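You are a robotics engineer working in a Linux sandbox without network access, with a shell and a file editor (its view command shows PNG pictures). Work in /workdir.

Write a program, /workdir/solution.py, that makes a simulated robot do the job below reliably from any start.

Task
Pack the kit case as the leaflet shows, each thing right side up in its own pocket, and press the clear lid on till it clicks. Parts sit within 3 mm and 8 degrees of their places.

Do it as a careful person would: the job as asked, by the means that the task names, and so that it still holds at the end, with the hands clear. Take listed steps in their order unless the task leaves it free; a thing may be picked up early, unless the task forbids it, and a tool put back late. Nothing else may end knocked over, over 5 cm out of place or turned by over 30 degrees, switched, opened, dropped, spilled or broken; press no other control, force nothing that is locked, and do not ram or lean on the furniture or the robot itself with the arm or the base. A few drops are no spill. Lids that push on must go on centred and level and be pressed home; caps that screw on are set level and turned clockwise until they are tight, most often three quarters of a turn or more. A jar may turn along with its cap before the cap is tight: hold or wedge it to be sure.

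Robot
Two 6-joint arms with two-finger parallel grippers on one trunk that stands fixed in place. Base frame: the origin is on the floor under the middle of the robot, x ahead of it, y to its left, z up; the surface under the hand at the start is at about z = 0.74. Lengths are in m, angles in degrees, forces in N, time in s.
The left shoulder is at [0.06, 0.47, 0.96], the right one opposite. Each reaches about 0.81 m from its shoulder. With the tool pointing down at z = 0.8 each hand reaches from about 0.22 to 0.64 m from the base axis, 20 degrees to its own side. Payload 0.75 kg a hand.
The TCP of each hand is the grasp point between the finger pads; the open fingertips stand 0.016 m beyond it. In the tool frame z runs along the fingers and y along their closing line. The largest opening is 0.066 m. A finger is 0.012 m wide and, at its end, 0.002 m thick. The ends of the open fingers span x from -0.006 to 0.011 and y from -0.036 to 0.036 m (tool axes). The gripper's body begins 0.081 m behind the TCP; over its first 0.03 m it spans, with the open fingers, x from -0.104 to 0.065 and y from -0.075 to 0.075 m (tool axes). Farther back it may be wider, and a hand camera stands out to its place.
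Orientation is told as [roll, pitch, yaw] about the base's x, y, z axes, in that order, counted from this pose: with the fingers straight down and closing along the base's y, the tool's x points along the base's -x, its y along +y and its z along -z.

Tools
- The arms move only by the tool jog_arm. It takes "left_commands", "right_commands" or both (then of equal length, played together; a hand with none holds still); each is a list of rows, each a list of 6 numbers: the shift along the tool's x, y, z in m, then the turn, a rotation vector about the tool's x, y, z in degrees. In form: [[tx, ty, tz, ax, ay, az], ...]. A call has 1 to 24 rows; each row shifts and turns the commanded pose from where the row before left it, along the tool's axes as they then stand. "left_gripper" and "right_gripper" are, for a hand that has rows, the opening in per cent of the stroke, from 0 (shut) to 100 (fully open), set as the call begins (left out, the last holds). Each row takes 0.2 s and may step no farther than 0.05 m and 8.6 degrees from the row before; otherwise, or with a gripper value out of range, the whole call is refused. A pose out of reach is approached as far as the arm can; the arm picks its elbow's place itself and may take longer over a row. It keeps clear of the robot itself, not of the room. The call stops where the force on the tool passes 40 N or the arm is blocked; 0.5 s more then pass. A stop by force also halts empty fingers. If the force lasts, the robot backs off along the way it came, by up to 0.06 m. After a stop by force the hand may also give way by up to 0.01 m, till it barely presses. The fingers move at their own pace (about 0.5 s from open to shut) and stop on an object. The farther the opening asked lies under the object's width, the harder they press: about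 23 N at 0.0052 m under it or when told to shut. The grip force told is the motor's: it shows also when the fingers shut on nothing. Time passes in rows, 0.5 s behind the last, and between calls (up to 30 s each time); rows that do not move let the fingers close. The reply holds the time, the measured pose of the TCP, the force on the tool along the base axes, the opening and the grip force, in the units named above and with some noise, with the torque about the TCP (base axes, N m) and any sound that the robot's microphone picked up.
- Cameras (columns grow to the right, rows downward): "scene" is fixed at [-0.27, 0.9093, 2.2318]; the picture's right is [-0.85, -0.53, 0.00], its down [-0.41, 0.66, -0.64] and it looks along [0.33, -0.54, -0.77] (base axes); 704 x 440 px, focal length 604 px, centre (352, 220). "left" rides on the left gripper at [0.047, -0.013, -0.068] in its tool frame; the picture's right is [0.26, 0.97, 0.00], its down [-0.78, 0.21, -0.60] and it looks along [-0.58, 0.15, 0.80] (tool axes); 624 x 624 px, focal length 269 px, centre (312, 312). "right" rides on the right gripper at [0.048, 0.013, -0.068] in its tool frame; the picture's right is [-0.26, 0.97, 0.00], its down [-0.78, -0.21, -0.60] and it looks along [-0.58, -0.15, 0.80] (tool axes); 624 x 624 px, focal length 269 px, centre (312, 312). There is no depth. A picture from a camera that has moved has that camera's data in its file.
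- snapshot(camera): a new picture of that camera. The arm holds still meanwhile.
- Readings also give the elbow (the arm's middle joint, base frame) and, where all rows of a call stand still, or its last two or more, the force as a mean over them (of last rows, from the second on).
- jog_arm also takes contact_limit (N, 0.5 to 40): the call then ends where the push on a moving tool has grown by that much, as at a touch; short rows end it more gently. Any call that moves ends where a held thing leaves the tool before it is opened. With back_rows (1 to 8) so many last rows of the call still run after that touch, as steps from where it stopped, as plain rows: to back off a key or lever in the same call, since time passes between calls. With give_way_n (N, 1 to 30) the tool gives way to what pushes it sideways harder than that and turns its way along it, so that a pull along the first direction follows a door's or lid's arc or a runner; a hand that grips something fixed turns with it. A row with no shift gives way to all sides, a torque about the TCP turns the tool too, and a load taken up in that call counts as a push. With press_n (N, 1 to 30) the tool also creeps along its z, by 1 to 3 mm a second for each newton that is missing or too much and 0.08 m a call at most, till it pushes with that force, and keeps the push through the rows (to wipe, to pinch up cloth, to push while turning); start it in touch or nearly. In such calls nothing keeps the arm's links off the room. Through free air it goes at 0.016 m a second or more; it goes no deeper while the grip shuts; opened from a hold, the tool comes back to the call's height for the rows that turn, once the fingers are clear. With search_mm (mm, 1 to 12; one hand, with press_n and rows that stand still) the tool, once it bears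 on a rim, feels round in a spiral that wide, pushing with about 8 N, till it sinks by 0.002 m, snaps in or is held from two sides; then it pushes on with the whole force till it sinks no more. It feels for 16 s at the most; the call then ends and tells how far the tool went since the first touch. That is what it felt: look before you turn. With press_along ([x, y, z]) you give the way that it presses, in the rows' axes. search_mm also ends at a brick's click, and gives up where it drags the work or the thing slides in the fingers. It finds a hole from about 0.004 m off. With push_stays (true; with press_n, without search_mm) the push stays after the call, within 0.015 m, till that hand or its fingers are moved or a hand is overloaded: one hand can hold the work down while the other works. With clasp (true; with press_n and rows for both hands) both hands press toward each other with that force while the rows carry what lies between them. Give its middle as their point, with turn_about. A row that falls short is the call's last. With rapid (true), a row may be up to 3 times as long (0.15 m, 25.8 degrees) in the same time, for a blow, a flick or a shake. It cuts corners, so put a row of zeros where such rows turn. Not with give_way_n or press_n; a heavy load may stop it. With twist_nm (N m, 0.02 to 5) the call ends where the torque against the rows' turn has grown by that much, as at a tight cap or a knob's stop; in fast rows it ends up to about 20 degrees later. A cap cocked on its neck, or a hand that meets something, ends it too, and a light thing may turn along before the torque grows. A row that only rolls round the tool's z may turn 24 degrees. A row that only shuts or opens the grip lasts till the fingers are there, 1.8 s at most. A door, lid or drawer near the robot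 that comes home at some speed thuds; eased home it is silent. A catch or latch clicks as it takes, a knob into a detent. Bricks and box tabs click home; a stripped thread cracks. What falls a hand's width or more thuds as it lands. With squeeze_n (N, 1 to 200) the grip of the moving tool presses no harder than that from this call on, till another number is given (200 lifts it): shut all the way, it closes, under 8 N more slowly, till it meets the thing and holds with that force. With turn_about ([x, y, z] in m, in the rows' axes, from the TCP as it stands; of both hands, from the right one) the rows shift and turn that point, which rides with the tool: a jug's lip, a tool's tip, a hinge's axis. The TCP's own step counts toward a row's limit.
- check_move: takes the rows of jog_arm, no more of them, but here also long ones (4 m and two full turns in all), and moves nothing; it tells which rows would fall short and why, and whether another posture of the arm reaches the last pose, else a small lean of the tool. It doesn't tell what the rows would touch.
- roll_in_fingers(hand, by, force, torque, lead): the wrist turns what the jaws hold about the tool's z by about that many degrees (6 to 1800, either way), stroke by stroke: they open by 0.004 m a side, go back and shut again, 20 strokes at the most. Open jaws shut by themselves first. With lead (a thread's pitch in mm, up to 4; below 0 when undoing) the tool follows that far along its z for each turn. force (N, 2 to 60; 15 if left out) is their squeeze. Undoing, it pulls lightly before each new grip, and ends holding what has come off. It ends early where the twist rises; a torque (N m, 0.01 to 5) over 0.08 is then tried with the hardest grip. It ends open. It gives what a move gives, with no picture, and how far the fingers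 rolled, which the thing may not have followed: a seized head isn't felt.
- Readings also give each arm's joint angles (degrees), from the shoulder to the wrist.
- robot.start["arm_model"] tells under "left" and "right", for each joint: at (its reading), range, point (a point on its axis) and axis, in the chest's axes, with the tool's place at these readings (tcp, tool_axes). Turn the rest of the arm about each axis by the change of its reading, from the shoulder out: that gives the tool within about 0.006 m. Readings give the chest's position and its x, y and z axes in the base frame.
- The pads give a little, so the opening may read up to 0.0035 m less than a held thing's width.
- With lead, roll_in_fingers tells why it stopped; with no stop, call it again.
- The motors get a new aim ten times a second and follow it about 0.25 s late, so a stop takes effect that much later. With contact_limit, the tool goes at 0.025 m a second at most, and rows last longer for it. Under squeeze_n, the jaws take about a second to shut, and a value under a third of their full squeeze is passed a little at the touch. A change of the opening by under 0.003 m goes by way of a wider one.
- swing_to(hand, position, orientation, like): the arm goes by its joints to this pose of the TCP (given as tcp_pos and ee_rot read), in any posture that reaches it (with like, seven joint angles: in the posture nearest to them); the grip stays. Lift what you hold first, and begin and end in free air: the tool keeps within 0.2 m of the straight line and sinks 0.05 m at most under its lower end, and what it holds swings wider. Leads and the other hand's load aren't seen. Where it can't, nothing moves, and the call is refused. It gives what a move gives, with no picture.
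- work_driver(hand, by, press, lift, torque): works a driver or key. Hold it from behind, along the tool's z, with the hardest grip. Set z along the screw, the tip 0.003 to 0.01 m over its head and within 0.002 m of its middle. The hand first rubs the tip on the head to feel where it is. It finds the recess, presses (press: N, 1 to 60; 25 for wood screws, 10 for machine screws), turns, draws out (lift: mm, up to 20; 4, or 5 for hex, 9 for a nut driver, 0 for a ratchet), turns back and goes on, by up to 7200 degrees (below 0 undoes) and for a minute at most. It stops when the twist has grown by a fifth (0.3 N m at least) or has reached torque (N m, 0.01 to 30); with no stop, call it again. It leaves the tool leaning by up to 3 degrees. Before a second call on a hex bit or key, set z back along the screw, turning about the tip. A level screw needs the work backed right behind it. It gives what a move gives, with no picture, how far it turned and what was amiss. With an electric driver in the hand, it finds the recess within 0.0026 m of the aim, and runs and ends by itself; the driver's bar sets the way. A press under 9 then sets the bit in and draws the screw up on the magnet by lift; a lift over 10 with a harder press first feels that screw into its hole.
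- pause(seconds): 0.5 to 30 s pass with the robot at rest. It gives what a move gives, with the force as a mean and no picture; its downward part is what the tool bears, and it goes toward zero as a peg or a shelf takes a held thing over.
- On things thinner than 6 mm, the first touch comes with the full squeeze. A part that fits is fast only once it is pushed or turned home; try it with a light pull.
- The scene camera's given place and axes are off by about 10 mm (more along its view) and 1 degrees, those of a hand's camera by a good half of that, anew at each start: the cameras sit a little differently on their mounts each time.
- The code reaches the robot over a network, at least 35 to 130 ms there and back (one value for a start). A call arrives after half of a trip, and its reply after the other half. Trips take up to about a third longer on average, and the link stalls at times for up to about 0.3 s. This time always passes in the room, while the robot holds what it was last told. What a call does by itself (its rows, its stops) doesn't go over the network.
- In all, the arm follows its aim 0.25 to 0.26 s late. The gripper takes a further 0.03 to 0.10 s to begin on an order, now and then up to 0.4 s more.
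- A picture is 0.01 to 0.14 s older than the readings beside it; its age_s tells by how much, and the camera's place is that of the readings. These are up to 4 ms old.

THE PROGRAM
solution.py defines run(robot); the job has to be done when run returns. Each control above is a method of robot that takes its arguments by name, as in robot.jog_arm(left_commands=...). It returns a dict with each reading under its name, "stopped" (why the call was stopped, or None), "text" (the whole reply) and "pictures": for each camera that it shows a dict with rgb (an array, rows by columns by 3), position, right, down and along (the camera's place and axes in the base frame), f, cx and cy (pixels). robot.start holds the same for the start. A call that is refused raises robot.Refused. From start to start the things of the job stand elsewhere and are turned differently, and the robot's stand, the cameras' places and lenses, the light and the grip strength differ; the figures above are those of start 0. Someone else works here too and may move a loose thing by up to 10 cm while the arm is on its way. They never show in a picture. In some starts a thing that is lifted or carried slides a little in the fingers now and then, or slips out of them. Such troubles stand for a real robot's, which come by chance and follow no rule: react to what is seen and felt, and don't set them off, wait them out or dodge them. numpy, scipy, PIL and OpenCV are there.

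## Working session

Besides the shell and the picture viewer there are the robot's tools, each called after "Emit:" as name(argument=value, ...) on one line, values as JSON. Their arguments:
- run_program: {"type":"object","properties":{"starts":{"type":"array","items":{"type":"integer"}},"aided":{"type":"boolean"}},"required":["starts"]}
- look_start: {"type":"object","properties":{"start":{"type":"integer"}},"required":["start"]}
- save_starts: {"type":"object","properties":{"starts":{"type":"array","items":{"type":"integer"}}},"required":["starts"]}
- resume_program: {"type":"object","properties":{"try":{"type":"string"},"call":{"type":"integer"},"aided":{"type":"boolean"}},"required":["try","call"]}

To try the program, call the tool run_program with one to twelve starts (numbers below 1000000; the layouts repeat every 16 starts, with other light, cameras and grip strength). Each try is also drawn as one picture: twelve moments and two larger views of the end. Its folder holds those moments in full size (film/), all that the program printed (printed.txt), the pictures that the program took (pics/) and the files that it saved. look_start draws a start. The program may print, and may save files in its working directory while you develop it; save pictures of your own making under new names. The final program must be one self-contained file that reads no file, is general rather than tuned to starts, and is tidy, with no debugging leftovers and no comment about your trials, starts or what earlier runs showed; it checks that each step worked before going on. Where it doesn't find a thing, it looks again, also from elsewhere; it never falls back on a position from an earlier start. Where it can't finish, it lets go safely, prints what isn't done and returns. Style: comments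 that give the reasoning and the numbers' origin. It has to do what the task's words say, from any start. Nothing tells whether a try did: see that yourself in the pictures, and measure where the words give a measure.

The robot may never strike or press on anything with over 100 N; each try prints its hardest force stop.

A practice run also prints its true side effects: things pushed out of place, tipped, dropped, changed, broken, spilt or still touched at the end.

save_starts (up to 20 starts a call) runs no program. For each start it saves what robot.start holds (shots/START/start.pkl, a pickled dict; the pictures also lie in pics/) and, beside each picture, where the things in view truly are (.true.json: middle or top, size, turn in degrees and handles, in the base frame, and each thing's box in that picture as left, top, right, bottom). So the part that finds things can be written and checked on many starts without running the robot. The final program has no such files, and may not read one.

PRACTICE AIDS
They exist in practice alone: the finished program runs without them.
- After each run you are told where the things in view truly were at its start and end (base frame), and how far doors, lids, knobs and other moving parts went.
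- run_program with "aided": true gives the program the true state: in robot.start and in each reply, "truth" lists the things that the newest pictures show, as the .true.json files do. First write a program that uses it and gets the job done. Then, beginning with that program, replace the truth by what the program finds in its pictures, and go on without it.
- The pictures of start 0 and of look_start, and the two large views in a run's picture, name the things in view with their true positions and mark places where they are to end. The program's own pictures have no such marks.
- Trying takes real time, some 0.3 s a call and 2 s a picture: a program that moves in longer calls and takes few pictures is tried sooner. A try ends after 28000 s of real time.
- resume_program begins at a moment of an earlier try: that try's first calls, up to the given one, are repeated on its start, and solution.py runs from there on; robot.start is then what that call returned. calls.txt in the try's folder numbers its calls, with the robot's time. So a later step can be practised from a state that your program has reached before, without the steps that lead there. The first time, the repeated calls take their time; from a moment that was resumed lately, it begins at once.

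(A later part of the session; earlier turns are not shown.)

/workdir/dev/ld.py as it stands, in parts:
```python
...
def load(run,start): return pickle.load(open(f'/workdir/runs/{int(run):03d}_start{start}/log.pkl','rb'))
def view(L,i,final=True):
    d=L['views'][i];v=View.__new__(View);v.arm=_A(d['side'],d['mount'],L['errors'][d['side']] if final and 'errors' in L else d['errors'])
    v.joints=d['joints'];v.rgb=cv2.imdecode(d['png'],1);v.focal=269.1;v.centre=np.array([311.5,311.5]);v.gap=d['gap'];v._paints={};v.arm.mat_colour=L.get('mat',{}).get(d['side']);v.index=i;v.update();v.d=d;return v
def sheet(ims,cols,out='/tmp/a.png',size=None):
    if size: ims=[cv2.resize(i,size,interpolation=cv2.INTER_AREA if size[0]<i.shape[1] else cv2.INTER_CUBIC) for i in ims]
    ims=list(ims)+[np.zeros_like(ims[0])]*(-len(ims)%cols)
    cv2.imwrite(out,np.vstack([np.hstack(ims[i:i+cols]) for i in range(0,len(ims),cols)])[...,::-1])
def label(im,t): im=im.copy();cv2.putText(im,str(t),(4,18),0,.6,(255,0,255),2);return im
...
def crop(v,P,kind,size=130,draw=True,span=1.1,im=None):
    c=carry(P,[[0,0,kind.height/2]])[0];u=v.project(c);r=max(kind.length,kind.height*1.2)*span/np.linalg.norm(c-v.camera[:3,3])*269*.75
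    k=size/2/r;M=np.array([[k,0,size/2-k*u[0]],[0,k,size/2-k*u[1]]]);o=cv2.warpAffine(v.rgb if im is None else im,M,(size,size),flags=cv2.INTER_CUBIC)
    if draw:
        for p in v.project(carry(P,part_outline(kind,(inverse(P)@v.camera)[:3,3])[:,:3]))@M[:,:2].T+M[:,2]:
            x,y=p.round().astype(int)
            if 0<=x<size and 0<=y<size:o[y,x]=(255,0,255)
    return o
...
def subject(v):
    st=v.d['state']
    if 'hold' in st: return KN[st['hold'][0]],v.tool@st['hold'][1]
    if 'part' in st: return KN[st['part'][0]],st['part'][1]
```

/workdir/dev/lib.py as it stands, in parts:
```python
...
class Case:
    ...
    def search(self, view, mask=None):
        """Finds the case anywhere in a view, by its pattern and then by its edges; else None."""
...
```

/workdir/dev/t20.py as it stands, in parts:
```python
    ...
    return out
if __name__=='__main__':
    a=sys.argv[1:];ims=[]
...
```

```bash
cd /workdir; for s in 33 44; do echo == $s; grep -E "RESULT|TROUBLE|STOP|GAVE|tilt" runs/018_start$s/notes.txt | sed 's/RESULT //' | cut -c1-120; done
```

```text
== 33
brown switch box right tilt -25 cost 3.04  [363.2 -164.4] t 129.50
brown switch box -25 spiral 1.50 [0.5 -0.3 -4.1] [1.0 -1.0 -8.7] 2.90
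brown switch box -25 search 1.50 [-0.2 -2.0 -0.5] [-4.9 2.2 -6.6] 5.10
brown switch box -25 push 1.50 [1.2 -0.5 -1.5] [0.7 -0.8 -8.2] 3.10
brown switch box -25 spiral 2.50 [-2.0 -0.0 -3.1] [-1.4 0.3 -7.5] 2.80
brown switch box -25 search 2.50 [-3.7 0.8 -1.1] [-9.7 2.9 -8.1] 18.70
TROUBLE a short move is out of the right arm's reach
TROUBLE no brown switch box is in reach
TROUBLE no brown switch box is in reach
GAVE UP the brown switch box is not in its place
cable tin right tilt 20 cost 1.25  [560.9 -78.0] t 323.10
cable tin 20 spiral 1.50 [-1.7 1.0 -1.1] [-3.6 1.6 -6.9] 8.40
cable tin 20 search 1.50 [-3.0 0.3 -0.9] [2.9 -0.5 -10.0] 18.50
cable tin 20 push 1.50 [-0.6 -0.5 -1.2] [-3.0 0.3 -10.1] 2.00
cable tin 20 spiral 2.50 [3.1 -1.9 -0.5] [3.6 -1.9 -1.2] 8.40
cable tin 20 search 2.50 [-2.1 -0.2 -0.7] [2.2 -0.5 -8.0] 6.50
cable tin 20 push 2.50 [0.9 -1.0 0.3] [1.5 -0.3 -7.5] 3.10
cable tin 20 spiral 1.50 [0.1 -1.3 0.1] [-0.6 -0.3 -6.5] 5.70
cable tin 20 search 1.50 [0.7 -0.2 -3.7] [6.3 -1.5 -9.1] 17.90
cable tin 20 push 1.50 [-0.5 -0.3 -2.8] [-0.4 -0.2 -7.6] 1.10
cable tin 20 spiral 2.50 [-2.1 1.3 1.3] [-2.8 1.1 -8.1] 2.90
cable tin 20 search 2.50 [2.2 1.9 2.7] [-1.1 -1.4 -9.6] 14.20
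cable tin 20 push 2.50 [1.9 -2.3 0.7] [1.0 -0.2 -7.8] 3.00
TROUBLE the right arm has no clear way
TROUBLE no cable tin is in reach
TROUBLE no cable tin is in reach
GAVE UP the cable tin is not in its place
controller pack right tilt 0 cost 0.84  [312.7 -237.6] t 623.10
controller pack 0 spiral 1.50 [-0.4 0.1 0.3] [-1.2 -0.9 -8.4] 2.90
controller pack 0 search 1.50 [-0.1 -0.0 -2.8] [3.0 5.8 -10.5] 18.70
TROUBLE the case is not where it was
controller pack right tilt 0 cost 0.99  [305.6 -400.9] t 724.70
controller pack 0 spiral 1.50 [1.4 3.4 9.6] [1.6 4.0 9.5] 8.50
controller pack 0 search 1.50 [1.4 1.7 9.2] [1.1 1.3 9.4] 16.80
controller pack 0 push 1.50 [2.9 1.6 8.9] [3.3 2.0 8.5] 3.00
controller pack 0 spiral 2.50 [1.0 4.6 9.0] [1.0 6.0 8.8] 8.60
controller pack 0 search 2.50 [-0.3 1.4 9.0] [-1.8 1.5 9.3] 17.00
controller pack 0 push 2.50 [4.6 4.5 9.0] [5.5 4.5 8.5] 3.00
controller pack 0 spiral 1.50 [0.9 3.4 8.9] [0.3 4.6 8.6] 8.60
controller pack 0 search 1.50 [1.6 3.8 8.6] [1.1 3.0 8.8] 16.90
controller pack 0 push 1.50 [1.0 2.6 8.2] [1.1 2.9 7.9] 3.00
controller pack 0 spiral 2.50 [0.1 1.0 8.4] [0.8 2.5 8.1] 8.50
controller pack 0 search 2.50 [3.0 5.1 8.1] [2.2 4.5 8.6] 16.90
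controller pack 0 push 2.50 [2.7 5.0 8.4] [3.0 5.8 8.1] 3.10
STOP stopped in row 5 (right hand): the force on the tool passed its limit at 40 N (the readings are from after the stop
TROUBLE the right arm stopped short: stopped in row 5 (right hand): the force on the tool passed its limit at 40 N (the 
TROUBLE no controller pack is in reach
TROUBLE no controller pack is in reach
GAVE UP the controller pack is not in its place
screw vial left tilt 10 cost 0.57  [532.1 197.0] t 1171.30
screw vial 10 spiral 1.50 [-0.7 1.0 -2.0] [-1.8 0.5 -7.5] 2.90
screw vial 10 search 1.50 [-0.6 -0.3 -1.0] [3.9 -0.4 -5.9] 18.30
screw vial 10 push 1.50 [0.4 -0.2 -1.8] [-0.8 0.3 -8.0] 1.00
screw vial 10 spiral 2.50 [-4.0 0.5 -2.2] [-5.3 1.1 -9.5] 2.90
screw vial 10 search 2.50 [2.1 -0.8 -4.5] [7.2 -2.2 -20.8] 19.10
screw vial 10 push 2.50 [-2.1 -2.7 -3.7] [-2.8 -2.2 -7.8] 1.00
screw vial 10 spiral 1.50 [-1.6 1.3 -2.3] [-3.2 1.6 -8.7] 2.90
screw vial 10 search 1.50 [-1.7 0.2 -2.5] [3.3 -0.8 -24.0] 19.30
screw vial 10 push 1.50 [1.0 -0.6 -1.8] [-2.7 -0.9 -9.9] 1.10
screw vial 10 spiral 2.50 [-2.9 1.7 -3.0] [-3.8 3.8 -8.8] 2.90
screw vial 10 search 2.50 [0.3 -2.1 -1.7] [5.2 -2.1 -30.0] 19.70
screw vial 10 push 2.50 [-2.3 -1.0 -4.8] [-3.2 -1.9 -9.5] 1.10
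TROUBLE a short move is out of the left arm's reach
TROUBLE no screw vial is in reach
TROUBLE no screw vial is in reach
GAVE UP the screw vial is not in its place
knob left tilt 0 cost 0.25  [252.6 124.5] t 1469.30
knob 0 spiral 1.50 [1.1 1.8 0.9] [-1.3 0.9 -5.0] 5.60
knob 0 search 1.50 [2.6 1.4 1.2] [-1.8 -1.4 -8.3] 15.90
knob 0 push 1.50 [-1.3 -0.6 -0.7] [-1.4 -0.3 -3.5] 3.00
knob 0 spiral 2.50 [2.0 1.8 2.0] [-0.1 -0.2 -3.4] 8.50
knob 0 search 2.50 [0.6 -3.0 2.3] [2.7 -2.4 1.3] 7.40
knob 0 push 2.50 [-2.4 -1.5 1.2] [-1.9 -1.9 0.1] 3.00
knob 0 spiral 1.50 [0.6 -1.7 1.1] [0.6 -0.6 -2.4] 8.50
knob 0 search 1.50 [-1.2 -0.6 1.5] [1.2 -0.1 0.4] 2.80
knob 0 push 1.50 [-0.5 -0.8 -2.4] [-0.5 -0.7 -2.7] 3.00
knob 0 spiral 2.50 [0.2 1.7 0.9] [0.2 1.0 -3.0] 8.50
knob 0 search 2.50 [-2.2 -0.4 -0.0] [0.9 0.2 -2.8] 12.40
knob 0 push 2.50 [2.5 0.2 2.3] [1.2 -0.1 -1.6] 3.00
TROUBLE the knob does not go in
knob left tilt 0 cost 0.33  [237.4 254.3] t 1803.80
STOP None time: 1818.6
TROUBLE the left arm stopped short: out of reach
knob left tilt 0 cost 0.33  [237.2 254.3] t 1861.90
STOP None time: 1876.5
TROUBLE the left arm stopped short: out of reach
knob left tilt 0 cost 0.33  [237.4 254.4] t 1919.80
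knob 0 spiral 1.50 [7.8 1.7 13.7] [9.9 1.6 11.4] 8.50
knob 0 search 1.50 [1.8 1.9 6.3] [2.6 4.4 6.3] 16.80
knob 0 push 1.50 [7.1 -0.7 11.0] [8.5 -0.8 10.5] 3.00
knob 0 spiral 2.50 [6.5 -0.2 10.0] [6.9 0.3 8.4] 8.50
knob 0 search 2.50 [1.4 -0.4 9.2] [-1.1 -1.6 6.6] 16.80
TROUBLE the case is not where it was
TROUBLE no knob is in reach
TROUBLE no knob is in reach
GAVE UP the knob is not in its place
tenting leg left tilt 0 cost 0.13  [452.4 275.5] t 2142.30
tenting leg 0 spiral 1.50 [1.3 1.5 2.9] [4.3 1.2 2.4] 8.50
tenting leg 0 search 1.50 [1.7 -2.1 2.6] [3.0 -2.0 -4.5] 17.40
tenting leg 0 push 1.50 [-0.6 -0.3 0.5] [-2.1 -0.2 -7.5] 3.10
tenting leg 0 spiral 2.50 [3.6 -0.2 1.2] [5.7 -0.3 1.0] 8.40
tenting leg 0 search 2.50 [2.7 -2.2 3.8] [1.0 -3.0 -2.1] 17.50
tenting leg 0 push 2.50 [-0.4 2.1 1.2] [-0.7 0.5 -2.2] 3.10
tenting leg 0 spiral 1.50 [-0.2 -1.4 0.3] [0.6 -0.6 -2.0] 8.50
tenting leg 0 search 1.50 [1.4 0.4 0.4] [-2.2 0.6 -1.7] 17.60
tenting leg 0 push 1.50 [2.2 -0.6 2.4] [2.2 -0.4 1.6] 3.20
tenting leg 0 spiral 2.50 [5.5 -1.2 7.1] [7.6 -1.7 5.9] 8.40
tenting leg 0 search 2.50 [2.4 3.0 5.3] [4.5 3.6 3.8] 17.50
tenting leg 0 push 2.50 [1.8 2.5 4.2] [2.7 2.5 4.0] 3.00
== 44
brown switch box right tilt 10 cost 0.75  [570.5 -191.2] t 133.00
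brown switch box 10 spiral 1.50 [0.7 1.0 -0.9] [-0.3 1.0 -6.6] 3.00
brown switch box 10 search 1.50 [0.5 0.8 -3.5] [0.5 0.5 -8.7] 18.10
brown switch box 10 push 1.50 [0.7 -1.1 -0.2] [-1.2 0.3 -9.0] 3.10
brown switch box 10 spiral 2.50 [1.9 -2.9 1.0] [2.1 -3.2 -0.7] 8.50
brown switch box 10 search 2.50 [1.3 1.2 -0.9] [1.7 -2.2 -8.9] 6.20
brown switch box 10 push 2.50 [-1.4 -0.0 1.4] [-1.2 0.6 -7.2] 3.10
brown switch box 10 spiral 1.50 [-0.1 -0.1 -0.9] [-1.7 1.2 -8.2] 2.90
brown switch box 10 search 1.50 [-1.3 1.2 -1.0] [1.1 -1.2 -8.4] 3.40
brown switch box 10 push 1.50 [0.8 1.1 -0.7] [-1.7 2.2 -8.0] 2.10
brown switch box 10 spiral 2.50 [-0.8 -2.8 0.5] [1.2 -5.1 -0.3] 8.50
brown switch box 10 search 2.50 [-0.7 2.5 0.3] [-0.1 -1.1 -8.6] 6.30
brown switch box 10 push 2.50 [-2.1 -1.1 0.1] [-0.5 -0.7 -6.3] 3.10
cable tin left tilt 30 cost 2.44  [647.2 230.1] t 332.60
cable tin 30 spiral 1.50 [-0.8 0.1 -0.9] [-1.4 0.5 -5.9] 3.00
cable tin 30 search 1.50 [-2.5 0.8 -1.6] [0.8 -1.1 -11.5] 18.80
cable tin 30 push 1.50 [-0.3 -0.3 -1.2] [-1.0 -0.8 -9.0] 2.10
cable tin 30 spiral 2.50 [0.8 -2.6 -0.3] [3.0 -2.1 -0.6] 8.50
cable tin 30 search 2.50 [2.8 -0.0 -0.8] [1.9 -0.2 -5.6] 18.30
cable tin 30 push 2.50 [-1.4 -0.8 -1.0] [-0.8 -0.2 -5.9] 3.10
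TROUBLE a short move is out of the left arm's reach
TROUBLE no cable tin is in reach
TROUBLE no cable tin is in reach
GAVE UP the cable tin is not in its place
controller pack right tilt -5 cost 0.27  [285.0 -246.3] t 546.60
controller pack -5 spiral 1.50 [-1.1 -0.3 -1.2] [-2.9 -1.4 -8.9] 3.00
controller pack -5 search 1.50 [-0.8 1.7 -0.4] [-3.7 -4.2 -9.4] 15.50
controller pack -5 push 1.50 [0.7 0.5 -0.7] [-1.1 -1.4 -8.5] 2.10
controller pack -5 spiral 2.50 [0.2 2.5 -0.5] [0.6 3.1 -0.9] 8.60
controller pack -5 search 2.50 [-1.8 2.3 -0.5] [-5.7 1.3 -0.9] 17.70
controller pack -5 push 2.50 [0.9 -1.9 -0.5] [-0.9 -2.0 -8.1] 2.10
controller pack -5 spiral 1.50 [-0.3 0.4 -0.2] [-1.6 -2.0 -7.5] 2.90
controller pack -5 search 1.50 [-1.3 0.3 -0.5] [-5.8 -4.7 -9.9] 16.30
controller pack -5 push 1.50 [-0.9 0.5 -1.5] [-2.2 -1.6 -9.3] 2.10
controller pack -5 spiral 2.50 [-1.3 2.1 -0.3] [-0.9 2.4 -1.1] 8.50
controller pack -5 search 2.50 [-2.0 -1.7 -1.2] [1.6 0.4 -10.0] 18.30
controller pack -5 push 2.50 [-0.6 -2.8 -0.5] [-2.1 -3.1 -9.7] 3.10
screw vial left tilt 45 cost 5.40  [403.8 224.3] t 759.50
screw vial 45 spiral 1.50 [-0.4 -1.5 0.5] [-1.9 -0.3 -6.1] 5.70
screw vial 45 search 1.50 [0.5 -0.3 -1.7] [6.5 0.2 -12.0] 3.60
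screw vial 45 push 1.50 [-0.2 1.8 -0.7] [0.3 0.8 -7.1] 3.10
screw vial 45 spiral 2.50 [-2.7 0.5 -0.2] [-1.6 0.1 -3.2] 8.50
screw vial 45 search 2.50 [1.9 -0.3 -1.4] [7.6 0.7 -2.7] 18.30
screw vial 45 push 2.50 [-0.1 -2.6 0.1] [0.6 -2.4 -0.1] 3.10
screw vial 45 spiral 1.50 [-0.5 -0.9 -1.8] [-2.9 -0.3 -8.7] 2.90
screw vial 45 search 1.50 [0.8 0.7 -0.5] [5.3 0.2 -1.9] 18.50
screw vial 45 push 1.50 [-0.9 0.2 -0.9] [-2.8 0.1 -12.1] 3.10
screw vial 45 spiral 2.50 [-1.1 0.1 -0.5] [-2.5 -0.2 -6.3] 3.00
screw vial 45 search 2.50 [-2.4 0.3 -0.1] [0.8 -0.1 -12.5] 19.10
screw vial 45 push 2.50 [1.9 2.0 0.7] [3.2 1.9 0.2] 3.10
knob left tilt 25 cost 2.52  [462.9 383.4] t 988.50
knob 25 spiral 1.50 [0.5 1.0 -3.4] [1.3 0.8 -6.3] 2.90
knob 25 search 1.50 [-0.1 -1.0 0.0] [4.0 -1.3 -6.0] 18.60
knob 25 push 1.50 [0.1 0.1 -4.2] [1.6 -0.4 -6.2] 3.20
knob 25 spiral 2.50 [-2.0 -2.2 -2.1] [-1.1 -0.4 -5.2] 5.70
knob 25 search 2.50 [1.1 -0.0 -3.5] [5.8 -0.6 -6.2] 18.30
knob 25 push 2.50 [-1.5 -2.3 -1.8] [-0.1 -1.9 -2.9] 3.20
knob 25 spiral 1.50 [0.4 -1.2 -1.9] [0.9 -1.1 -4.4] 8.50
knob 25 search 1.50 [-1.6 -0.2 -0.7] [1.6 -1.1 -4.7] 18.30
knob 25 push 1.50 [0.3 -0.2 -4.2] [1.8 -0.9 -4.3] 3.10
knob 25 spiral 2.50 [3.6 0.8 -0.6] [5.3 0.5 -0.9] 8.50
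knob 25 search 2.50 [2.6 -1.2 -1.0] [4.3 -1.7 -3.4] 18.10
knob 25 push 2.50 [1.6 -1.8 0.8] [2.5 -1.2 -1.0] 3.20
TROUBLE the knob does not go in
knob right tilt 35 cost 4.35  [606.9 -32.8] t 1337.40
knob 35 spiral 1.50 [1.6 5.7 9.5] [2.5 7.7 6.9] 8.50
knob 35 search 1.50 [0.2 2.7 9.3] [2.4 1.3 9.2] 16.90
knob 35 push 1.50 [0.2 2.7 8.7] [0.3 2.8 7.0] 3.10
knob 35 spiral 2.50 [1.9 5.6 8.9] [3.7 7.0 8.6] 8.50
knob 35 search 2.50 [1.1 1.9 9.2] [2.2 4.1 9.1] 16.90
knob 35 push 2.50 [-2.7 5.0 8.8] [-3.0 5.7 8.4] 3.30
knob 35 spiral 1.50 [-0.1 5.9 9.1] [2.0 6.7 8.8] 8.50
knob 35 search 1.50 [2.2 4.2 8.5] [-4.4 10.7 8.5] 12.10
knob 35 push 1.50 [0.2 2.6 9.0] [0.8 2.3 8.9] 3.00
knob 35 spiral 2.50 [0.6 5.8 8.5] [0.5 7.4 8.7] 8.60
knob 35 search 2.50 [0.8 5.1 8.4] [-8.6 9.1 8.3] 15.30
knob 35 push 2.50 [5.0 5.6 9.1] [5.0 5.8 9.1] 3.10
STOP stopped in row 5 (right hand): the force on the tool passed its limit at 40 N (the readings are from after the stop
TROUBLE the right arm stopped short: stopped in row 5 (right hand): the force on the tool passed its limit at 40 N (the 
TROUBLE no knob is in reach
TROUBLE no knob is in reach
GAVE UP the knob is not in its place
tenting leg right tilt 5 cost 0.41  [263.0 70.6] t 1702.30
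tenting leg 5 spiral 1.50 [2.1 -1.3 1.5] [2.0 -1.4 1.0] 8.50
tenting leg 5 search 1.50 [1.2 1.6 1.3] [4.6 1.6 -3.8] 17.90
tenting leg 5 push 1.50 [-1.4 0.4 -2.4] [-1.6 0.1 -8.7] 2.10
tenting leg 5 spiral 2.50 [-0.7 2.5 1.1] [-1.2 0.0 -5.3] 8.50
tenting leg 5 search 2.50 [1.7 2.6 3.4] [0.9 1.8 -2.0] 17.70
tenting leg 5 push 2.50 [-2.6 -0.8 -0.8] [-2.1 -0.9 -1.5] 3.10
tenting leg 5 spiral 1.50 [-1.0 1.0 -3.3] [-0.5 1.3 -3.9] 8.60
tenting leg 5 search 1.50 [-2.4 1.1 -3.4] [0.6 5.9 -5.3] 17.90
tenting leg 5 push 1.50 [-1.4 1.1 -3.6] [-4.1 0.9 -9.2] 1.10
tenting leg 5 spiral 2.50 [-3.1 -1.1 -2.8] [-5.8 -0.8 -8.9] 2.90
tenting leg 5 search 2.50 [-2.8 1.3 -3.7] [5.3 2.9 -16.1] 18.50
tenting leg 5 push 2.50 [-1.2 2.5 -1.6] [-3.5 1.9 -7.8] 1.10
```

```bash
cd /workdir && sed -n '/^knob left/,/TROUBLE/p' runs/018_start33/notes.txt | grep -v "line\|case" | cut -c1-170 | head -90
```

```text
knob left tilt 0 cost 0.25  [252.6 124.5] t 1469.30
   sight 318 74 0.84 1.00 [-0.1 0.2 0.3] [-0.0 -0.0 -0.0]
   sight 319 138 0.78 1.00 [-0.3 0.3 0.9] [-0.0 -0.0 -0.0]
   gap 20.60 22.00
   off [-0.9 -0.8 1.4] [-0.3 -0.0 0.0] held 320 49 / 52 [0.5 -0.2 -0.1] [0.6 -0.4 0.0]
   hand 321 49 / 51 [0.1 -0.0 -0.1] [-0.0 -0.4 0.0] | 51 / 52 [0.1 -0.1 0.5] [-0.2 -1.2 0.0] gap 20.60
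   hand 322 47 / 51 [0.1 -0.0 -0.0] [0.0 -0.3 -0.0] | 51 / 54 [-1.7 -0.0 1.7] [0.1 1.9 -0.0] gap 20.60
   truth ([0.359, 0.02, 0.775], 1, 35.0, ([0.42, 0.026], -91.0))
       touch [1.1 1.8 0.9] [2.3, -3.5, 0.3] t 1493.90
   truth 323 ([0.362, 0.019, 0.773], 0, 35.0, ([0.42, 0.026], -91.0))
       spiral 1 [-0.5 1.0 -4.7] [-6.3, 9.8, 2.5] t 1496.70
       spiral 2 [-1.3 0.9 -5.0] [-0.2, 0.1, 3.4] t 1499.50
   truth 324 ([0.361, 0.021, 0.767], 1, 35.0, ([0.42, 0.027], -91.0))
RESULT knob 0 spiral 1.50 [1.1 1.8 0.9] [-1.3 0.9 -5.0] 5.60
   hand 325 49 / 51 [0.1 -0.0 -0.0] [0.0 -0.3 -0.0] | 51 / 53 [-3.3 -0.3 3.2] [-0.1 4.2 -0.0] gap 20.60
   truth ([0.36, 0.019, 0.777], 1, 35.0, ([0.42, 0.026], -90.0))
       touch [2.6 1.4 1.2] [3.4, -3.0, 0.2] t 1508.80
   truth 326 ([0.363, 0.018, 0.773], 0, 35.0, ([0.42, 0.026], -90.0))
       search [-1.8 -1.4 -8.3] [-1.8, 4.1, 1.9] t 1524.70
       stopped in row 3 (left hand): it sank and bears again, or is held from two sides; the commanded pose is now the measured one |  | 1, the hardest at 40 N
stopped in row 3 (left hand): it sank and bears again, or is held from two sides; the commanded pose is now the measured one
   truth 327 ([0.358, 0.021, 0.767], 10, 40.0, ([0.419, 0.026], -91.0))
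RESULT knob 0 search 1.50 [2.6 1.4 1.2] [-1.8 -1.4 -8.3] 15.90
   hand 328 10 / 51 [-0.0 -0.1 -0.0] [0.0 -0.0 -0.0] | 45 / 48 [1.0 -0.0 5.1] [0.1 -9.3 0.0] gap 20.60
   SLID
   truth ([0.36, 0.02, 0.783], 8, 40.0, ([0.419, 0.026], -91.0))
       touch [-1.3 -0.6 -0.7] [6.7, -12.3, 0.8] t 1534.50
   truth 329 ([0.358, 0.021, 0.77], 7, 40.0, ([0.419, 0.026], -91.0))
       push 6 [-1.3 -0.3 -2.4] [-6.0, 10.3, 5.2] t 1535.60
       push 12 [-1.5 -0.4 -3.4] [-9.1, 13.9, 9.6] t 1536.60
       push 20 [-1.4 -0.3 -3.5] [-3.0, 5.6, 17.3] t 1537.50
   truth 330 ([0.358, 0.022, 0.767], 7, 40.0, ([0.419, 0.027], -91.0))
RESULT knob 0 push 1.50 [-1.3 -0.6 -0.7] [-1.4 -0.3 -3.5] 3.00
   hand 331 46 / 48 [-0.0 0.0 -0.0] [0.0 0.0 0.0] | 47 / 49 [0.0 0.0 -0.4] [0.1 0.3 0.0] gap 20.60
   truth ([0.359, 0.021, 0.774], 7, 40.0, ([0.419, 0.027], -91.0))
       touch [2.0 1.8 2.0] [-4.0, 4.4, 2.9] t 1542.10
   truth 332 ([0.361, 0.02, 0.773], 8, 40.0, ([0.419, 0.027], -91.0))
       spiral 1 [2.1 0.3 1.0] [1.0, -3.5, 9.9] t 1545.00
       spiral 2 [2.0 0.3 0.8] [-7.2, 9.8, 8.4] t 1547.80
       spiral 3 [-0.1 -0.2 -3.4] [-10.8, 14.7, 5.8] t 1550.60
   truth 333 ([0.359, 0.021, 0.767], 8, 40.0, ([0.419, 0.027], -91.0))
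RESULT knob 0 spiral 2.50 [2.0 1.8 2.0] [-0.1 -0.2 -3.4] 8.50
   hand 334 39 / 48 [0.0 0.1 -0.0] [0.0 -0.3 0.0] | 40 / 49 [0.1 0.0 0.2] [-0.1 -0.9 -0.0] gap 20.40
   truth ([0.359, 0.021, 0.774], 1, 41.0, ([0.419, 0.026], -90.0))
       touch [0.6 -3.0 2.3] [-4.2, 5.3, 1.1] t 1559.00
   truth 335 ([0.358, 0.017, 0.773], 2, 41.0, ([0.419, 0.026], -90.0))
       search [2.7 -2.4 1.3] [16.2, -25.3, 4.2] t 1566.40
       stopped in row 3 (left hand): the force on the tool passed its limit at 40 N (the readings are from after the stop); the commanded pose is now the measured one |  
stopped in row 3 (left hand): the force on the tool passed its limit at 40 N (the readings are from after the stop); the commanded pose is now the measured one
   truth 336 ([0.359, 0.016, 0.773], 3, 40.0, ([0.42, 0.025], -90.0))
RESULT knob 0 search 2.50 [0.6 -3.0 2.3] [2.7 -2.4 1.3] 7.40
   hand 337 36 / 49 [-0.3 0.2 -0.0] [-0.0 -0.2 -0.0] | 36 / 49 [-0.5 0.1 0.7] [-0.1 -0.2 0.0] gap 20.60
   truth ([0.36, 0.02, 0.777], 1, 41.0, ([0.42, 0.025], -90.0))
       touch [-2.4 -1.5 1.2] [-7.6, 12.1, 2.9] t 1576.40
   truth 338 ([0.358, 0.019, 0.773], 2, 41.0, ([0.42, 0.025], -90.0))
       push 6 [-2.2 -1.6 1.1] [9.5, -14.1, 11.7] t 1577.50
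       push 12 [-2.0 -1.9 0.5] [-13.3, 20.4, 11.7] t 1578.50
       push 20 [-1.9 -1.9 0.1] [2.8, -4.0, 19.2] t 1579.40
   truth 339 ([0.358, 0.019, 0.772], 4, 41.0, ([0.42, 0.025], -90.0))
RESULT knob 0 push 2.50 [-2.4 -1.5 1.2] [-1.9 -1.9 0.1] 3.00
   hand 340 38 / 48 [0.2 0.3 0.1] [0.0 0.4 0.0] | 48 / 48 [-0.5 0.0 0.1] [-0.6 2.3 0.0] gap 20.60
   truth ([0.36, 0.017, 0.777], 3, 41.0, ([0.42, 0.025], -90.0))
       touch [0.6 -1.7 1.1] [4.7, -7.7, 2.6] t 1590.30
   truth 341 ([0.359, 0.017, 0.773], 4, 41.0, ([0.42, 0.025], -90.0))
       spiral 1 [0.6 -1.5 0.9] [3.4, -5.5, 11.2] t 1593.20
       spiral 2 [-0.1 -0.6 -2.3] [-16.1, 23.5, 7.1] t 1596.00
       spiral 3 [0.6 -0.6 -2.4] [4.0, -5.3, 8.7] t 1598.80
   truth 342 ([0.36, 0.018, 0.769], 4, 41.0, ([0.42, 0.025], -90.0))
RESULT knob 0 spiral 1.50 [0.6 -1.7 1.1] [0.6 -0.6 -2.4] 8.50
   hand 343 35 / 48 [0.2 0.3 0.1] [-0.0 0.3 0.0] | 45 / 47 [-0.7 0.2 0.4] [-0.1 2.8 0.0] gap 20.60
   truth ([0.361, 0.019, 0.776], 3, 41.0, ([0.42, 0.025], -90.0))
       touch [-1.2 -0.6 1.5] [-12.6, 22.6, 0.1] t 1605.50
   truth 344 ([0.359, 0.019, 0.773], 4, 41.0, ([0.42, 0.025], -90.0))
       search [1.2 -0.1 0.4] [4.3, -6.5, 0.3] t 1608.30
       stopped in row 3 (left hand): the force on the tool passed its limit at 40 N (the readings are from after the stop); the commanded pose is now the measured one |  
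stopped in row 3 (left hand): the force on the tool passed its limit at 40 N (the readings are from after the stop); the commanded pose is now the measured one
   truth 345 ([0.36, 0.017, 0.772], 3, 41.0, ([0.42, 0.025], -90.0))
RESULT knob 0 search 1.50 [-1.2 -0.6 1.5] [1.2 -0.1 0.4] 2.80
   hand 346 35 / 48 [0.2 0.2 0.1] [-0.0 0.3 -0.0] | 47 / 48 [-0.4 0.1 -0.1] [-0.4 2.2 -0.0] gap 20.60
   truth ([0.359, 0.02, 0.774], 4, 41.0, ([0.42, 0.025], -90.0))
       touch [-0.5 -0.8 -2.4] [-7.7, 12.7, -1.3] t 1618.30
   truth 347 ([0.359, 0.019, 0.769], 4, 41.0, ([0.42, 0.025], -90.0))
       push 6 [-0.5 -0.7 -2.6] [10.0, -14.6, 10.9] t 1619.30
       push 12 [-0.4 -0.8 -2.6] [-12.6, 20.1, 13.1] t 1620.30
       push 20 [-0.5 -0.7 -2.7] [1.2, -5.3, 20.7] t 1621.30
   truth 348 ([0.36, 0.019, 0.769], 4, 41.0, ([0.42, 0.025], -90.0))
RESULT knob 0 push 1.50 [-0.5 -0.8 -2.4] [-0.5 -0.7 -2.7] 3.00
   hand 349 38 / 48 [0.2 0.3 0.1] [0.0 0.4 0.0] | 48 / 48 [-0.4 0.0 0.0] [-0.5 2.3 0.0] gap 20.60
   truth ([0.36, 0.018, 0.778], 3, 41.0, ([0.42, 0.026], -90.0))
       touch [0.2 1.7 0.9] [-5.7, 9.2, 1.2] t 1628.40
```

```bash
cd /workdir && sed -n '/^tenting leg left/,$p' runs/018_start33/notes.txt | grep -v "line\|case\|^stopped" | cut -c1-150 | head -50; sed -n '/^tenting leg/,$p' runs/018_start44/notes.txt | grep -v "line\|case\|^stopped" | cut -c1-150 | head -36
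```

```text
tenting leg left tilt 0 cost 0.13  [452.4 275.5] t 2142.30
   sight 457 47 0.64 1.00 [-0.4 -0.1 -0.1] [-0.0 -0.0 0.0]
   sight 458 92 0.64 1.00 [-0.5 0.1 0.4] [-0.0 -0.0 -0.0]
   gap 14.40 16.00
   off [0.2 1.3 0.9] [0.0 0.0 0.2] held 459 18 / 32 [0.5 -0.4 -0.0] [-0.2 -0.0 0.0]
   hand 460 20 / 32 [-0.0 -0.1 -0.0] [-0.0 -0.0 0.0] | 28 / 30 [0.1 0.0 2.2] [0.5 -3.4 -0.0] gap 14.40
   hand 461 21 / 32 [0.1 -0.1 -0.0] [-0.0 -0.1 0.0] | 33 / 33 [-2.4 -0.9 3.9] [-0.4 -0.5 0.0] gap 14.40
   SLID
   truth ([0.353, 0.088, 0.783], 0, 106.0, ([0.411, 0.034], -92.0))
       touch [1.3 1.5 2.9] [-3.1, 3.9, 3.9] t 2166.10
   truth 462 ([0.357, 0.086, 0.779], 1, 105.0, ([0.411, 0.034], -92.0))
       spiral 1 [1.9 1.3 3.0] [-7.5, 9.2, 10.1] t 2169.00
       spiral 2 [3.2 1.1 2.8] [-9.0, 11.7, 11.2] t 2171.80
       spiral 3 [4.3 1.2 2.4] [-0.7, 0.0, 10.8] t 2174.60
   truth 463 ([0.358, 0.084, 0.779], 4, 106.0, ([0.411, 0.034], -92.0))
RESULT tenting leg 0 spiral 1.50 [1.3 1.5 2.9] [4.3 1.2 2.4] 8.50
   hand 464 26 / 31 [0.2 0.7 0.2] [0.0 0.4 0.0] | 33 / 35 [-5.4 -0.8 4.0] [-0.3 7.3 0.0] gap 14.40
   truth ([0.356, 0.085, 0.782], 5, 106.0, ([0.411, 0.034], -92.0))
       touch [1.7 -2.1 2.6] [-6.3, 7.8, 1.4] t 2183.80
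   truth 465 ([0.355, 0.084, 0.78], 5, 107.0, ([0.411, 0.034], -92.0))
       search [3.0 -2.0 -4.5] [-10.0, 16.8, 13.3] t 2201.20
       None |  | o far: 4, the hardest at 40 N
   truth 466 ([0.355, 0.084, 0.779], 0, 114.0, ([0.411, 0.034], -92.0))
RESULT tenting leg 0 search 1.50 [1.7 -2.1 2.6] [3.0 -2.0 -4.5] 17.40
   hand 467 7 / 33 [0.3 0.1 0.1] [-0.0 0.4 0.0] | 26 / 26 [0.7 0.9 5.5] [0.7 -4.0 0.0] gap 14.40
   SLID
   truth ([0.354, 0.087, 0.788], 1, 114.0, ([0.411, 0.034], -92.0))
       touch [-0.6 -0.3 0.5] [-2.0, 2.5, -0.7] t 2209.90
   truth 468 ([0.352, 0.088, 0.778], 0, 115.0, ([0.411, 0.034], -92.0))
       push 6 [-1.2 -0.6 -1.2] [1.0, -0.2, 6.2] t 2211.00
       push 12 [-1.5 -0.4 -4.9] [1.1, -1.5, 5.7] t 2212.00
       push 20 [-2.1 -0.2 -7.5] [-5.9, 9.0, 12.5] t 2213.00
   truth 469 ([0.352, 0.089, 0.77], 0, 114.0, ([0.411, 0.035], -92.0))
RESULT tenting leg 0 push 1.50 [-0.6 -0.3 0.5] [-2.1 -0.2 -7.5] 3.10
   hand 470 26 / 26 [-0.1 0.0 0.1] [0.1 0.1 0.0] | 32 / 33 [-5.4 -0.5 3.9] [-0.1 6.4 -0.0] gap 14.40
   truth ([0.354, 0.087, 0.784], 1, 115.0, ([0.411, 0.035], -92.0))
       touch [3.6 -0.2 1.2] [-3.6, 5.0, 0.1] t 2217.40
   truth 471 ([0.354, 0.085, 0.779], 1, 114.0, ([0.411, 0.035], -92.0))
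       spiral 1 [4.3 -0.3 1.2] [-11.2, 14.1, 9.5] t 2220.20
       spiral 2 [4.5 -0.4 1.2] [-6.3, 8.3, 7.8] t 2223.00
       spiral 3 [5.7 -0.3 1.0] [-6.5, 8.4, 8.1] t 2225.80
   truth 472 ([0.356, 0.084, 0.779], 0, 115.0, ([0.411, 0.034], -92.0))
RESULT tenting leg 0 spiral 2.50 [3.6 -0.2 1.2] [5.7 -0.3 1.0] 8.40
   hand 473 19 / 26 [0.0 -0.2 0.1] [-0.0 0.4 -0.0] | 30 / 31 [-3.7 -1.2 2.4] [-0.6 5.2 -0.0] gap 14.40
   SLID
   truth ([0.354, 0.087, 0.785], 4, 115.0, ([0.411, 0.034], -92.0))
       touch [2.7 -2.2 3.8] [-5.7, 6.3, 4.6] t 2231.30
   truth 474 ([0.356, 0.082, 0.779], 3, 115.0, ([0.411, 0.034], -92.0))
       search [1.0 -3.0 -2.1] [-16.8, 16.4, 14.1] t 2248.80
       None |  | 4, the hardest at 40 N
tenting leg right tilt 5 cost 0.41  [263.0 70.6] t 1702.30
   sight 350 42 0.57 1.00 [-1.0 -1.1 0.3] [0.0 -0.0 -0.0]
   sight 351 88 0.59 1.00 [0.3 0.4 -0.9] [0.0 0.0 -0.0]
   gap 14.50 16.00
   off [-0.3 0.8 0.3] [0.1 0.3 0.1] held 352 15 / 35 [0.5 0.7 -0.1] [-0.1 -0.1 0.0]
   hand 353 14 / 35 [0.0 0.0 -0.0] [0.0 -0.0 -0.0] | 26 / 35 [0.4 -0.0 1.8] [-0.6 -4.0 -0.0] gap 14.50
   SLID
   hand 354 30 / 33 [-0.1 0.2 0.0] [0.0 0.2 0.0] | 31 / 34 [-0.1 0.2 0.0] [0.1 0.2 -0.0] gap 14.50
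   truth ([0.338, -0.071, 0.782], 4, 165.0, ([0.398, -0.122], -89.0))
       touch [2.1 -1.3 1.5] [1.5, 2.2, 2.3] t 1726.70
   truth 355 ([0.341, -0.068, 0.779], 4, 165.0, ([0.398, -0.122], -89.0))
       spiral 1 [2.4 -1.4 1.5] [-0.2, -3.1, 10.5] t 1729.60
       spiral 2 [2.9 -1.5 1.3] [-0.7, -1.6, 10.9] t 1732.40
       spiral 3 [2.0 -1.4 1.0] [-1.9, -2.1, 10.9] t 1735.20
   truth 356 ([0.341, -0.068, 0.779], 2, 165.0, ([0.398, -0.122], -90.0))
RESULT tenting leg 5 spiral 1.50 [2.1 -1.3 1.5] [2.0 -1.4 1.0] 8.50
   hand 357 24 / 34 [0.0 0.2 0.1] [0.0 -0.2 0.0] | 32 / 33 [0.7 -0.2 -0.1] [-0.4 -1.2 -0.0] gap 14.50
   truth ([0.337, -0.07, 0.782], 3, 165.0, ([0.398, -0.122], -90.0))
       touch [1.2 1.6 1.3] [-1.2, -0.3, 0.7] t 1740.90
   truth 358 ([0.338, -0.067, 0.779], 2, 165.0, ([0.398, -0.122], -90.0))
       search [4.6 1.6 -3.8] [-9.1, -17.1, 15.0] t 1758.80
       None |  | o far: 1, the hardest at 40 N
   truth 359 ([0.34, -0.065, 0.779], 4, 173.0, ([0.398, -0.122], -90.0))
RESULT tenting leg 5 search 1.50 [1.2 1.6 1.3] [4.6 1.6 -3.8] 17.90
   hand 360 5 / 35 [0.0 0.0 0.0] [0.0 0.1 0.0] | 28 / 30 [1.5 -0.1 4.6] [-0.3 -4.8 -0.0] gap 14.50
   SLID
   truth ([0.339, -0.069, 0.789], 2, 174.0, ([0.398, -0.122], -90.0))
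       touch [-1.4 0.4 -2.4] [1.5, 3.0, -0.6] t 1765.40
   truth 361 ([0.337, -0.071, 0.776], 1, 174.0, ([0.398, -0.122], -90.0))
       push 6 [-1.4 0.4 -5.8] [0.5, 0.0, 6.5] t 1766.50
       push 12 [-1.6 0.1 -8.7] [0.5, -1.8, 7.5] t 1767.50
   truth 362 ([0.337, -0.071, 0.769], 1, 174.0, ([0.398, -0.122], -90.0))
RESULT tenting leg 5 push 1.50 [-1.4 0.4 -2.4] [-1.6 0.1 -8.7] 2.10
   hand 363 30 / 30 [-0.0 -0.0 0.0] [-0.1 0.1 -0.0] | 32 / 34 [-5.0 0.6 3.6] [-0.0 5.2 0.0] gap 14.50
   truth ([0.339, -0.069, 0.784], 3, 174.0, ([0.398, -0.122], -89.0))
       touch [-0.7 2.5 1.1] [-6.3, -8.7, -0.4] t 1776.80
```

```bash
cd /workdir/dev && cat > t21.py <<'E'
from ld import *
import re
def entries(kindname, tag='held'):
    for f in sorted(glob.glob('/workdir/runs/01[378]_start*/notes.txt')):
        run,s=re.findall(r'(\d+)_start(\d+)',f)[0];cur=None;out=[]
        for l in open(f):
            if ' tilt ' in l: cur=l.split(' left ')[0].split(' right ')[0];tilt=int(l.split('tilt ')[1].split()[0])
            m=re.search(r'held (\d+)',l)
            if m and cur==kindname: out.append((int(m.group(1)),tilt))
        if out: yield int(run),int(s),out
if __name__=='__main__':
    ims=[];g=float(sys.argv[2]) if len(sys.argv)>2 else 1;n=0
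    for run,s,out in entries(sys.argv[1]):
        if run<17: continue
        L=load(run,s)
        for i,tilt in out[:1]:
            n+=1
            if n>5: break
            for j in (i-1,i,i+1):
                v=view(L,j);k,P=subject(v)
                im=(255*(v.rgb/255.)**g).astype(np.uint8)
                ims.append(label(crop(v,P,k,330,span=1.0,im=im,draw=j==i-1),f'{s}:{j} t{tilt}'))
    ims=[ims[3*a+b] for b in range(3) for a in range(len(ims)//3)]
    sheet(ims,len(ims)//3)
E
python t21.py "tenting leg" 0.5
```

```text
(no output)
```

View /tmp/a.png

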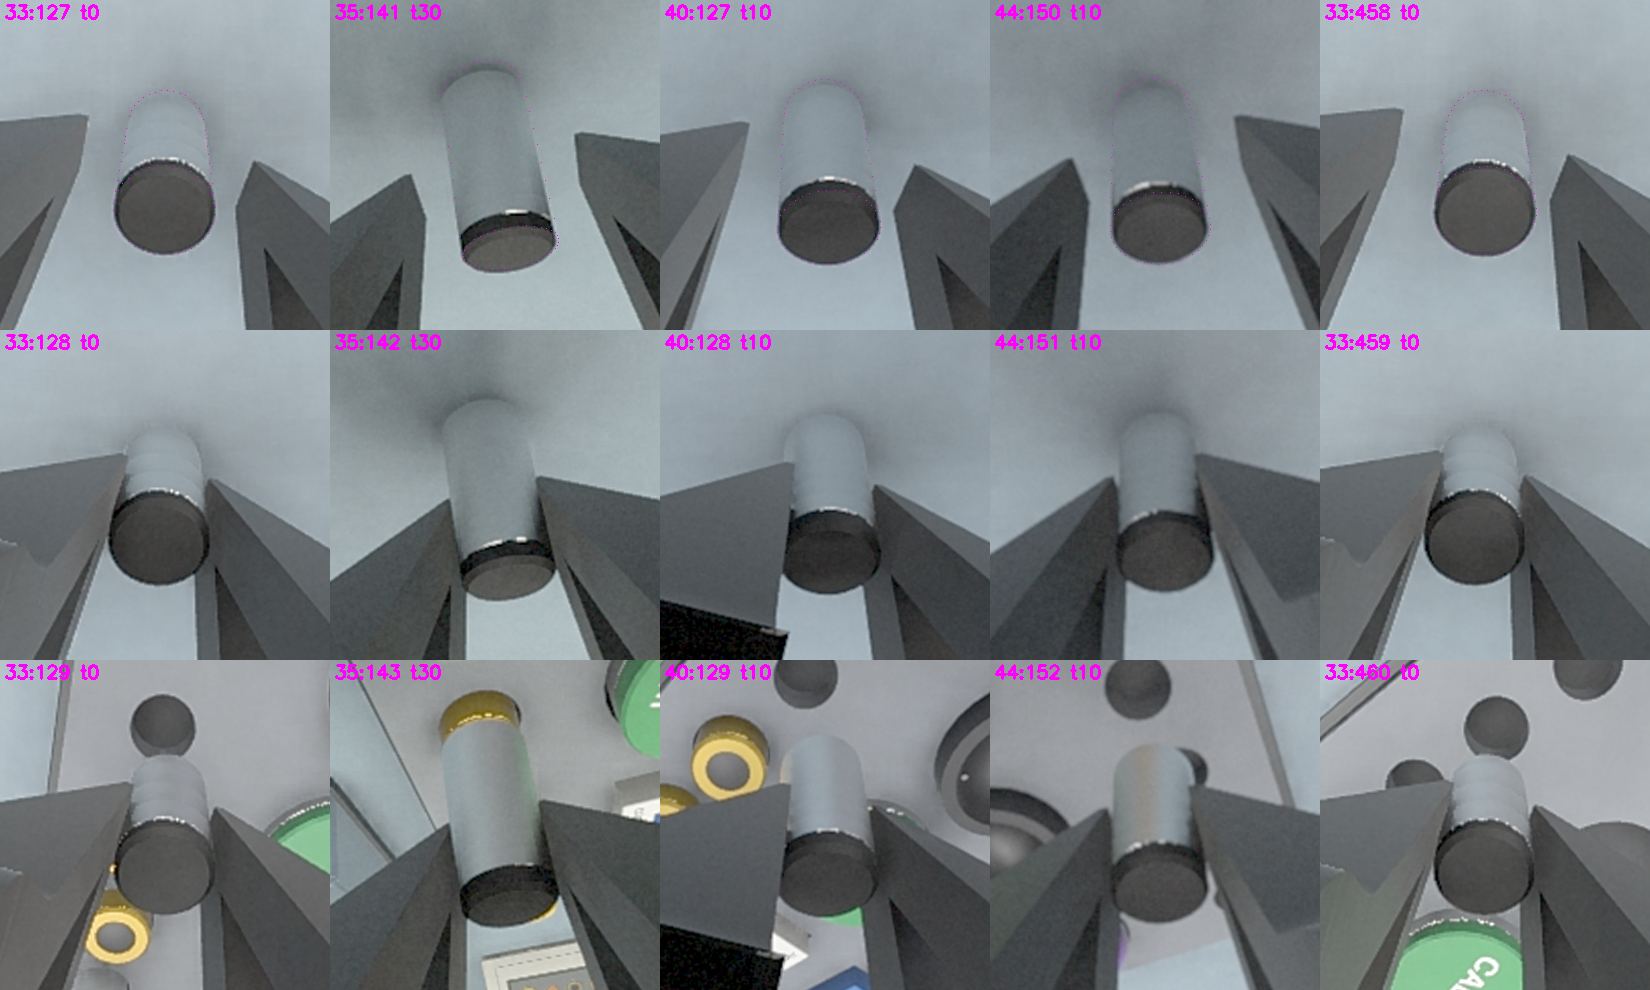

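```bash
cd /workdir/dev && cat > t22.py <<'E'
from t21 import *
ims=[]
for name in sys.argv[1:]:
    got=[]
    for run,s,out in entries(name):
        if run<17: continue
        got+=[(t,run,s,i) for i,t in out]
    got.sort();pick=[got[0],got[len(got)//2],got[-1]]
    for t,run,s,i in pick:
        L=load(run,s)
        for j in (i-1,i+1):
            v=view(L,j)
            if subject(v) is None: v=view(L,i)
            k,P=subject(v)
            im=(255*(v.rgb/255.)**.6).astype(np.uint8)
            ims.append(label(crop(v,P,k,290,span=1.0,im=im,draw=False),f'{s}:{j} t{t}'))
sheet(ims,6)
E
python t22.py "cable tin" "ball seat" "lube pot" "screw vial" "knob"
```

```text
(no output)
```

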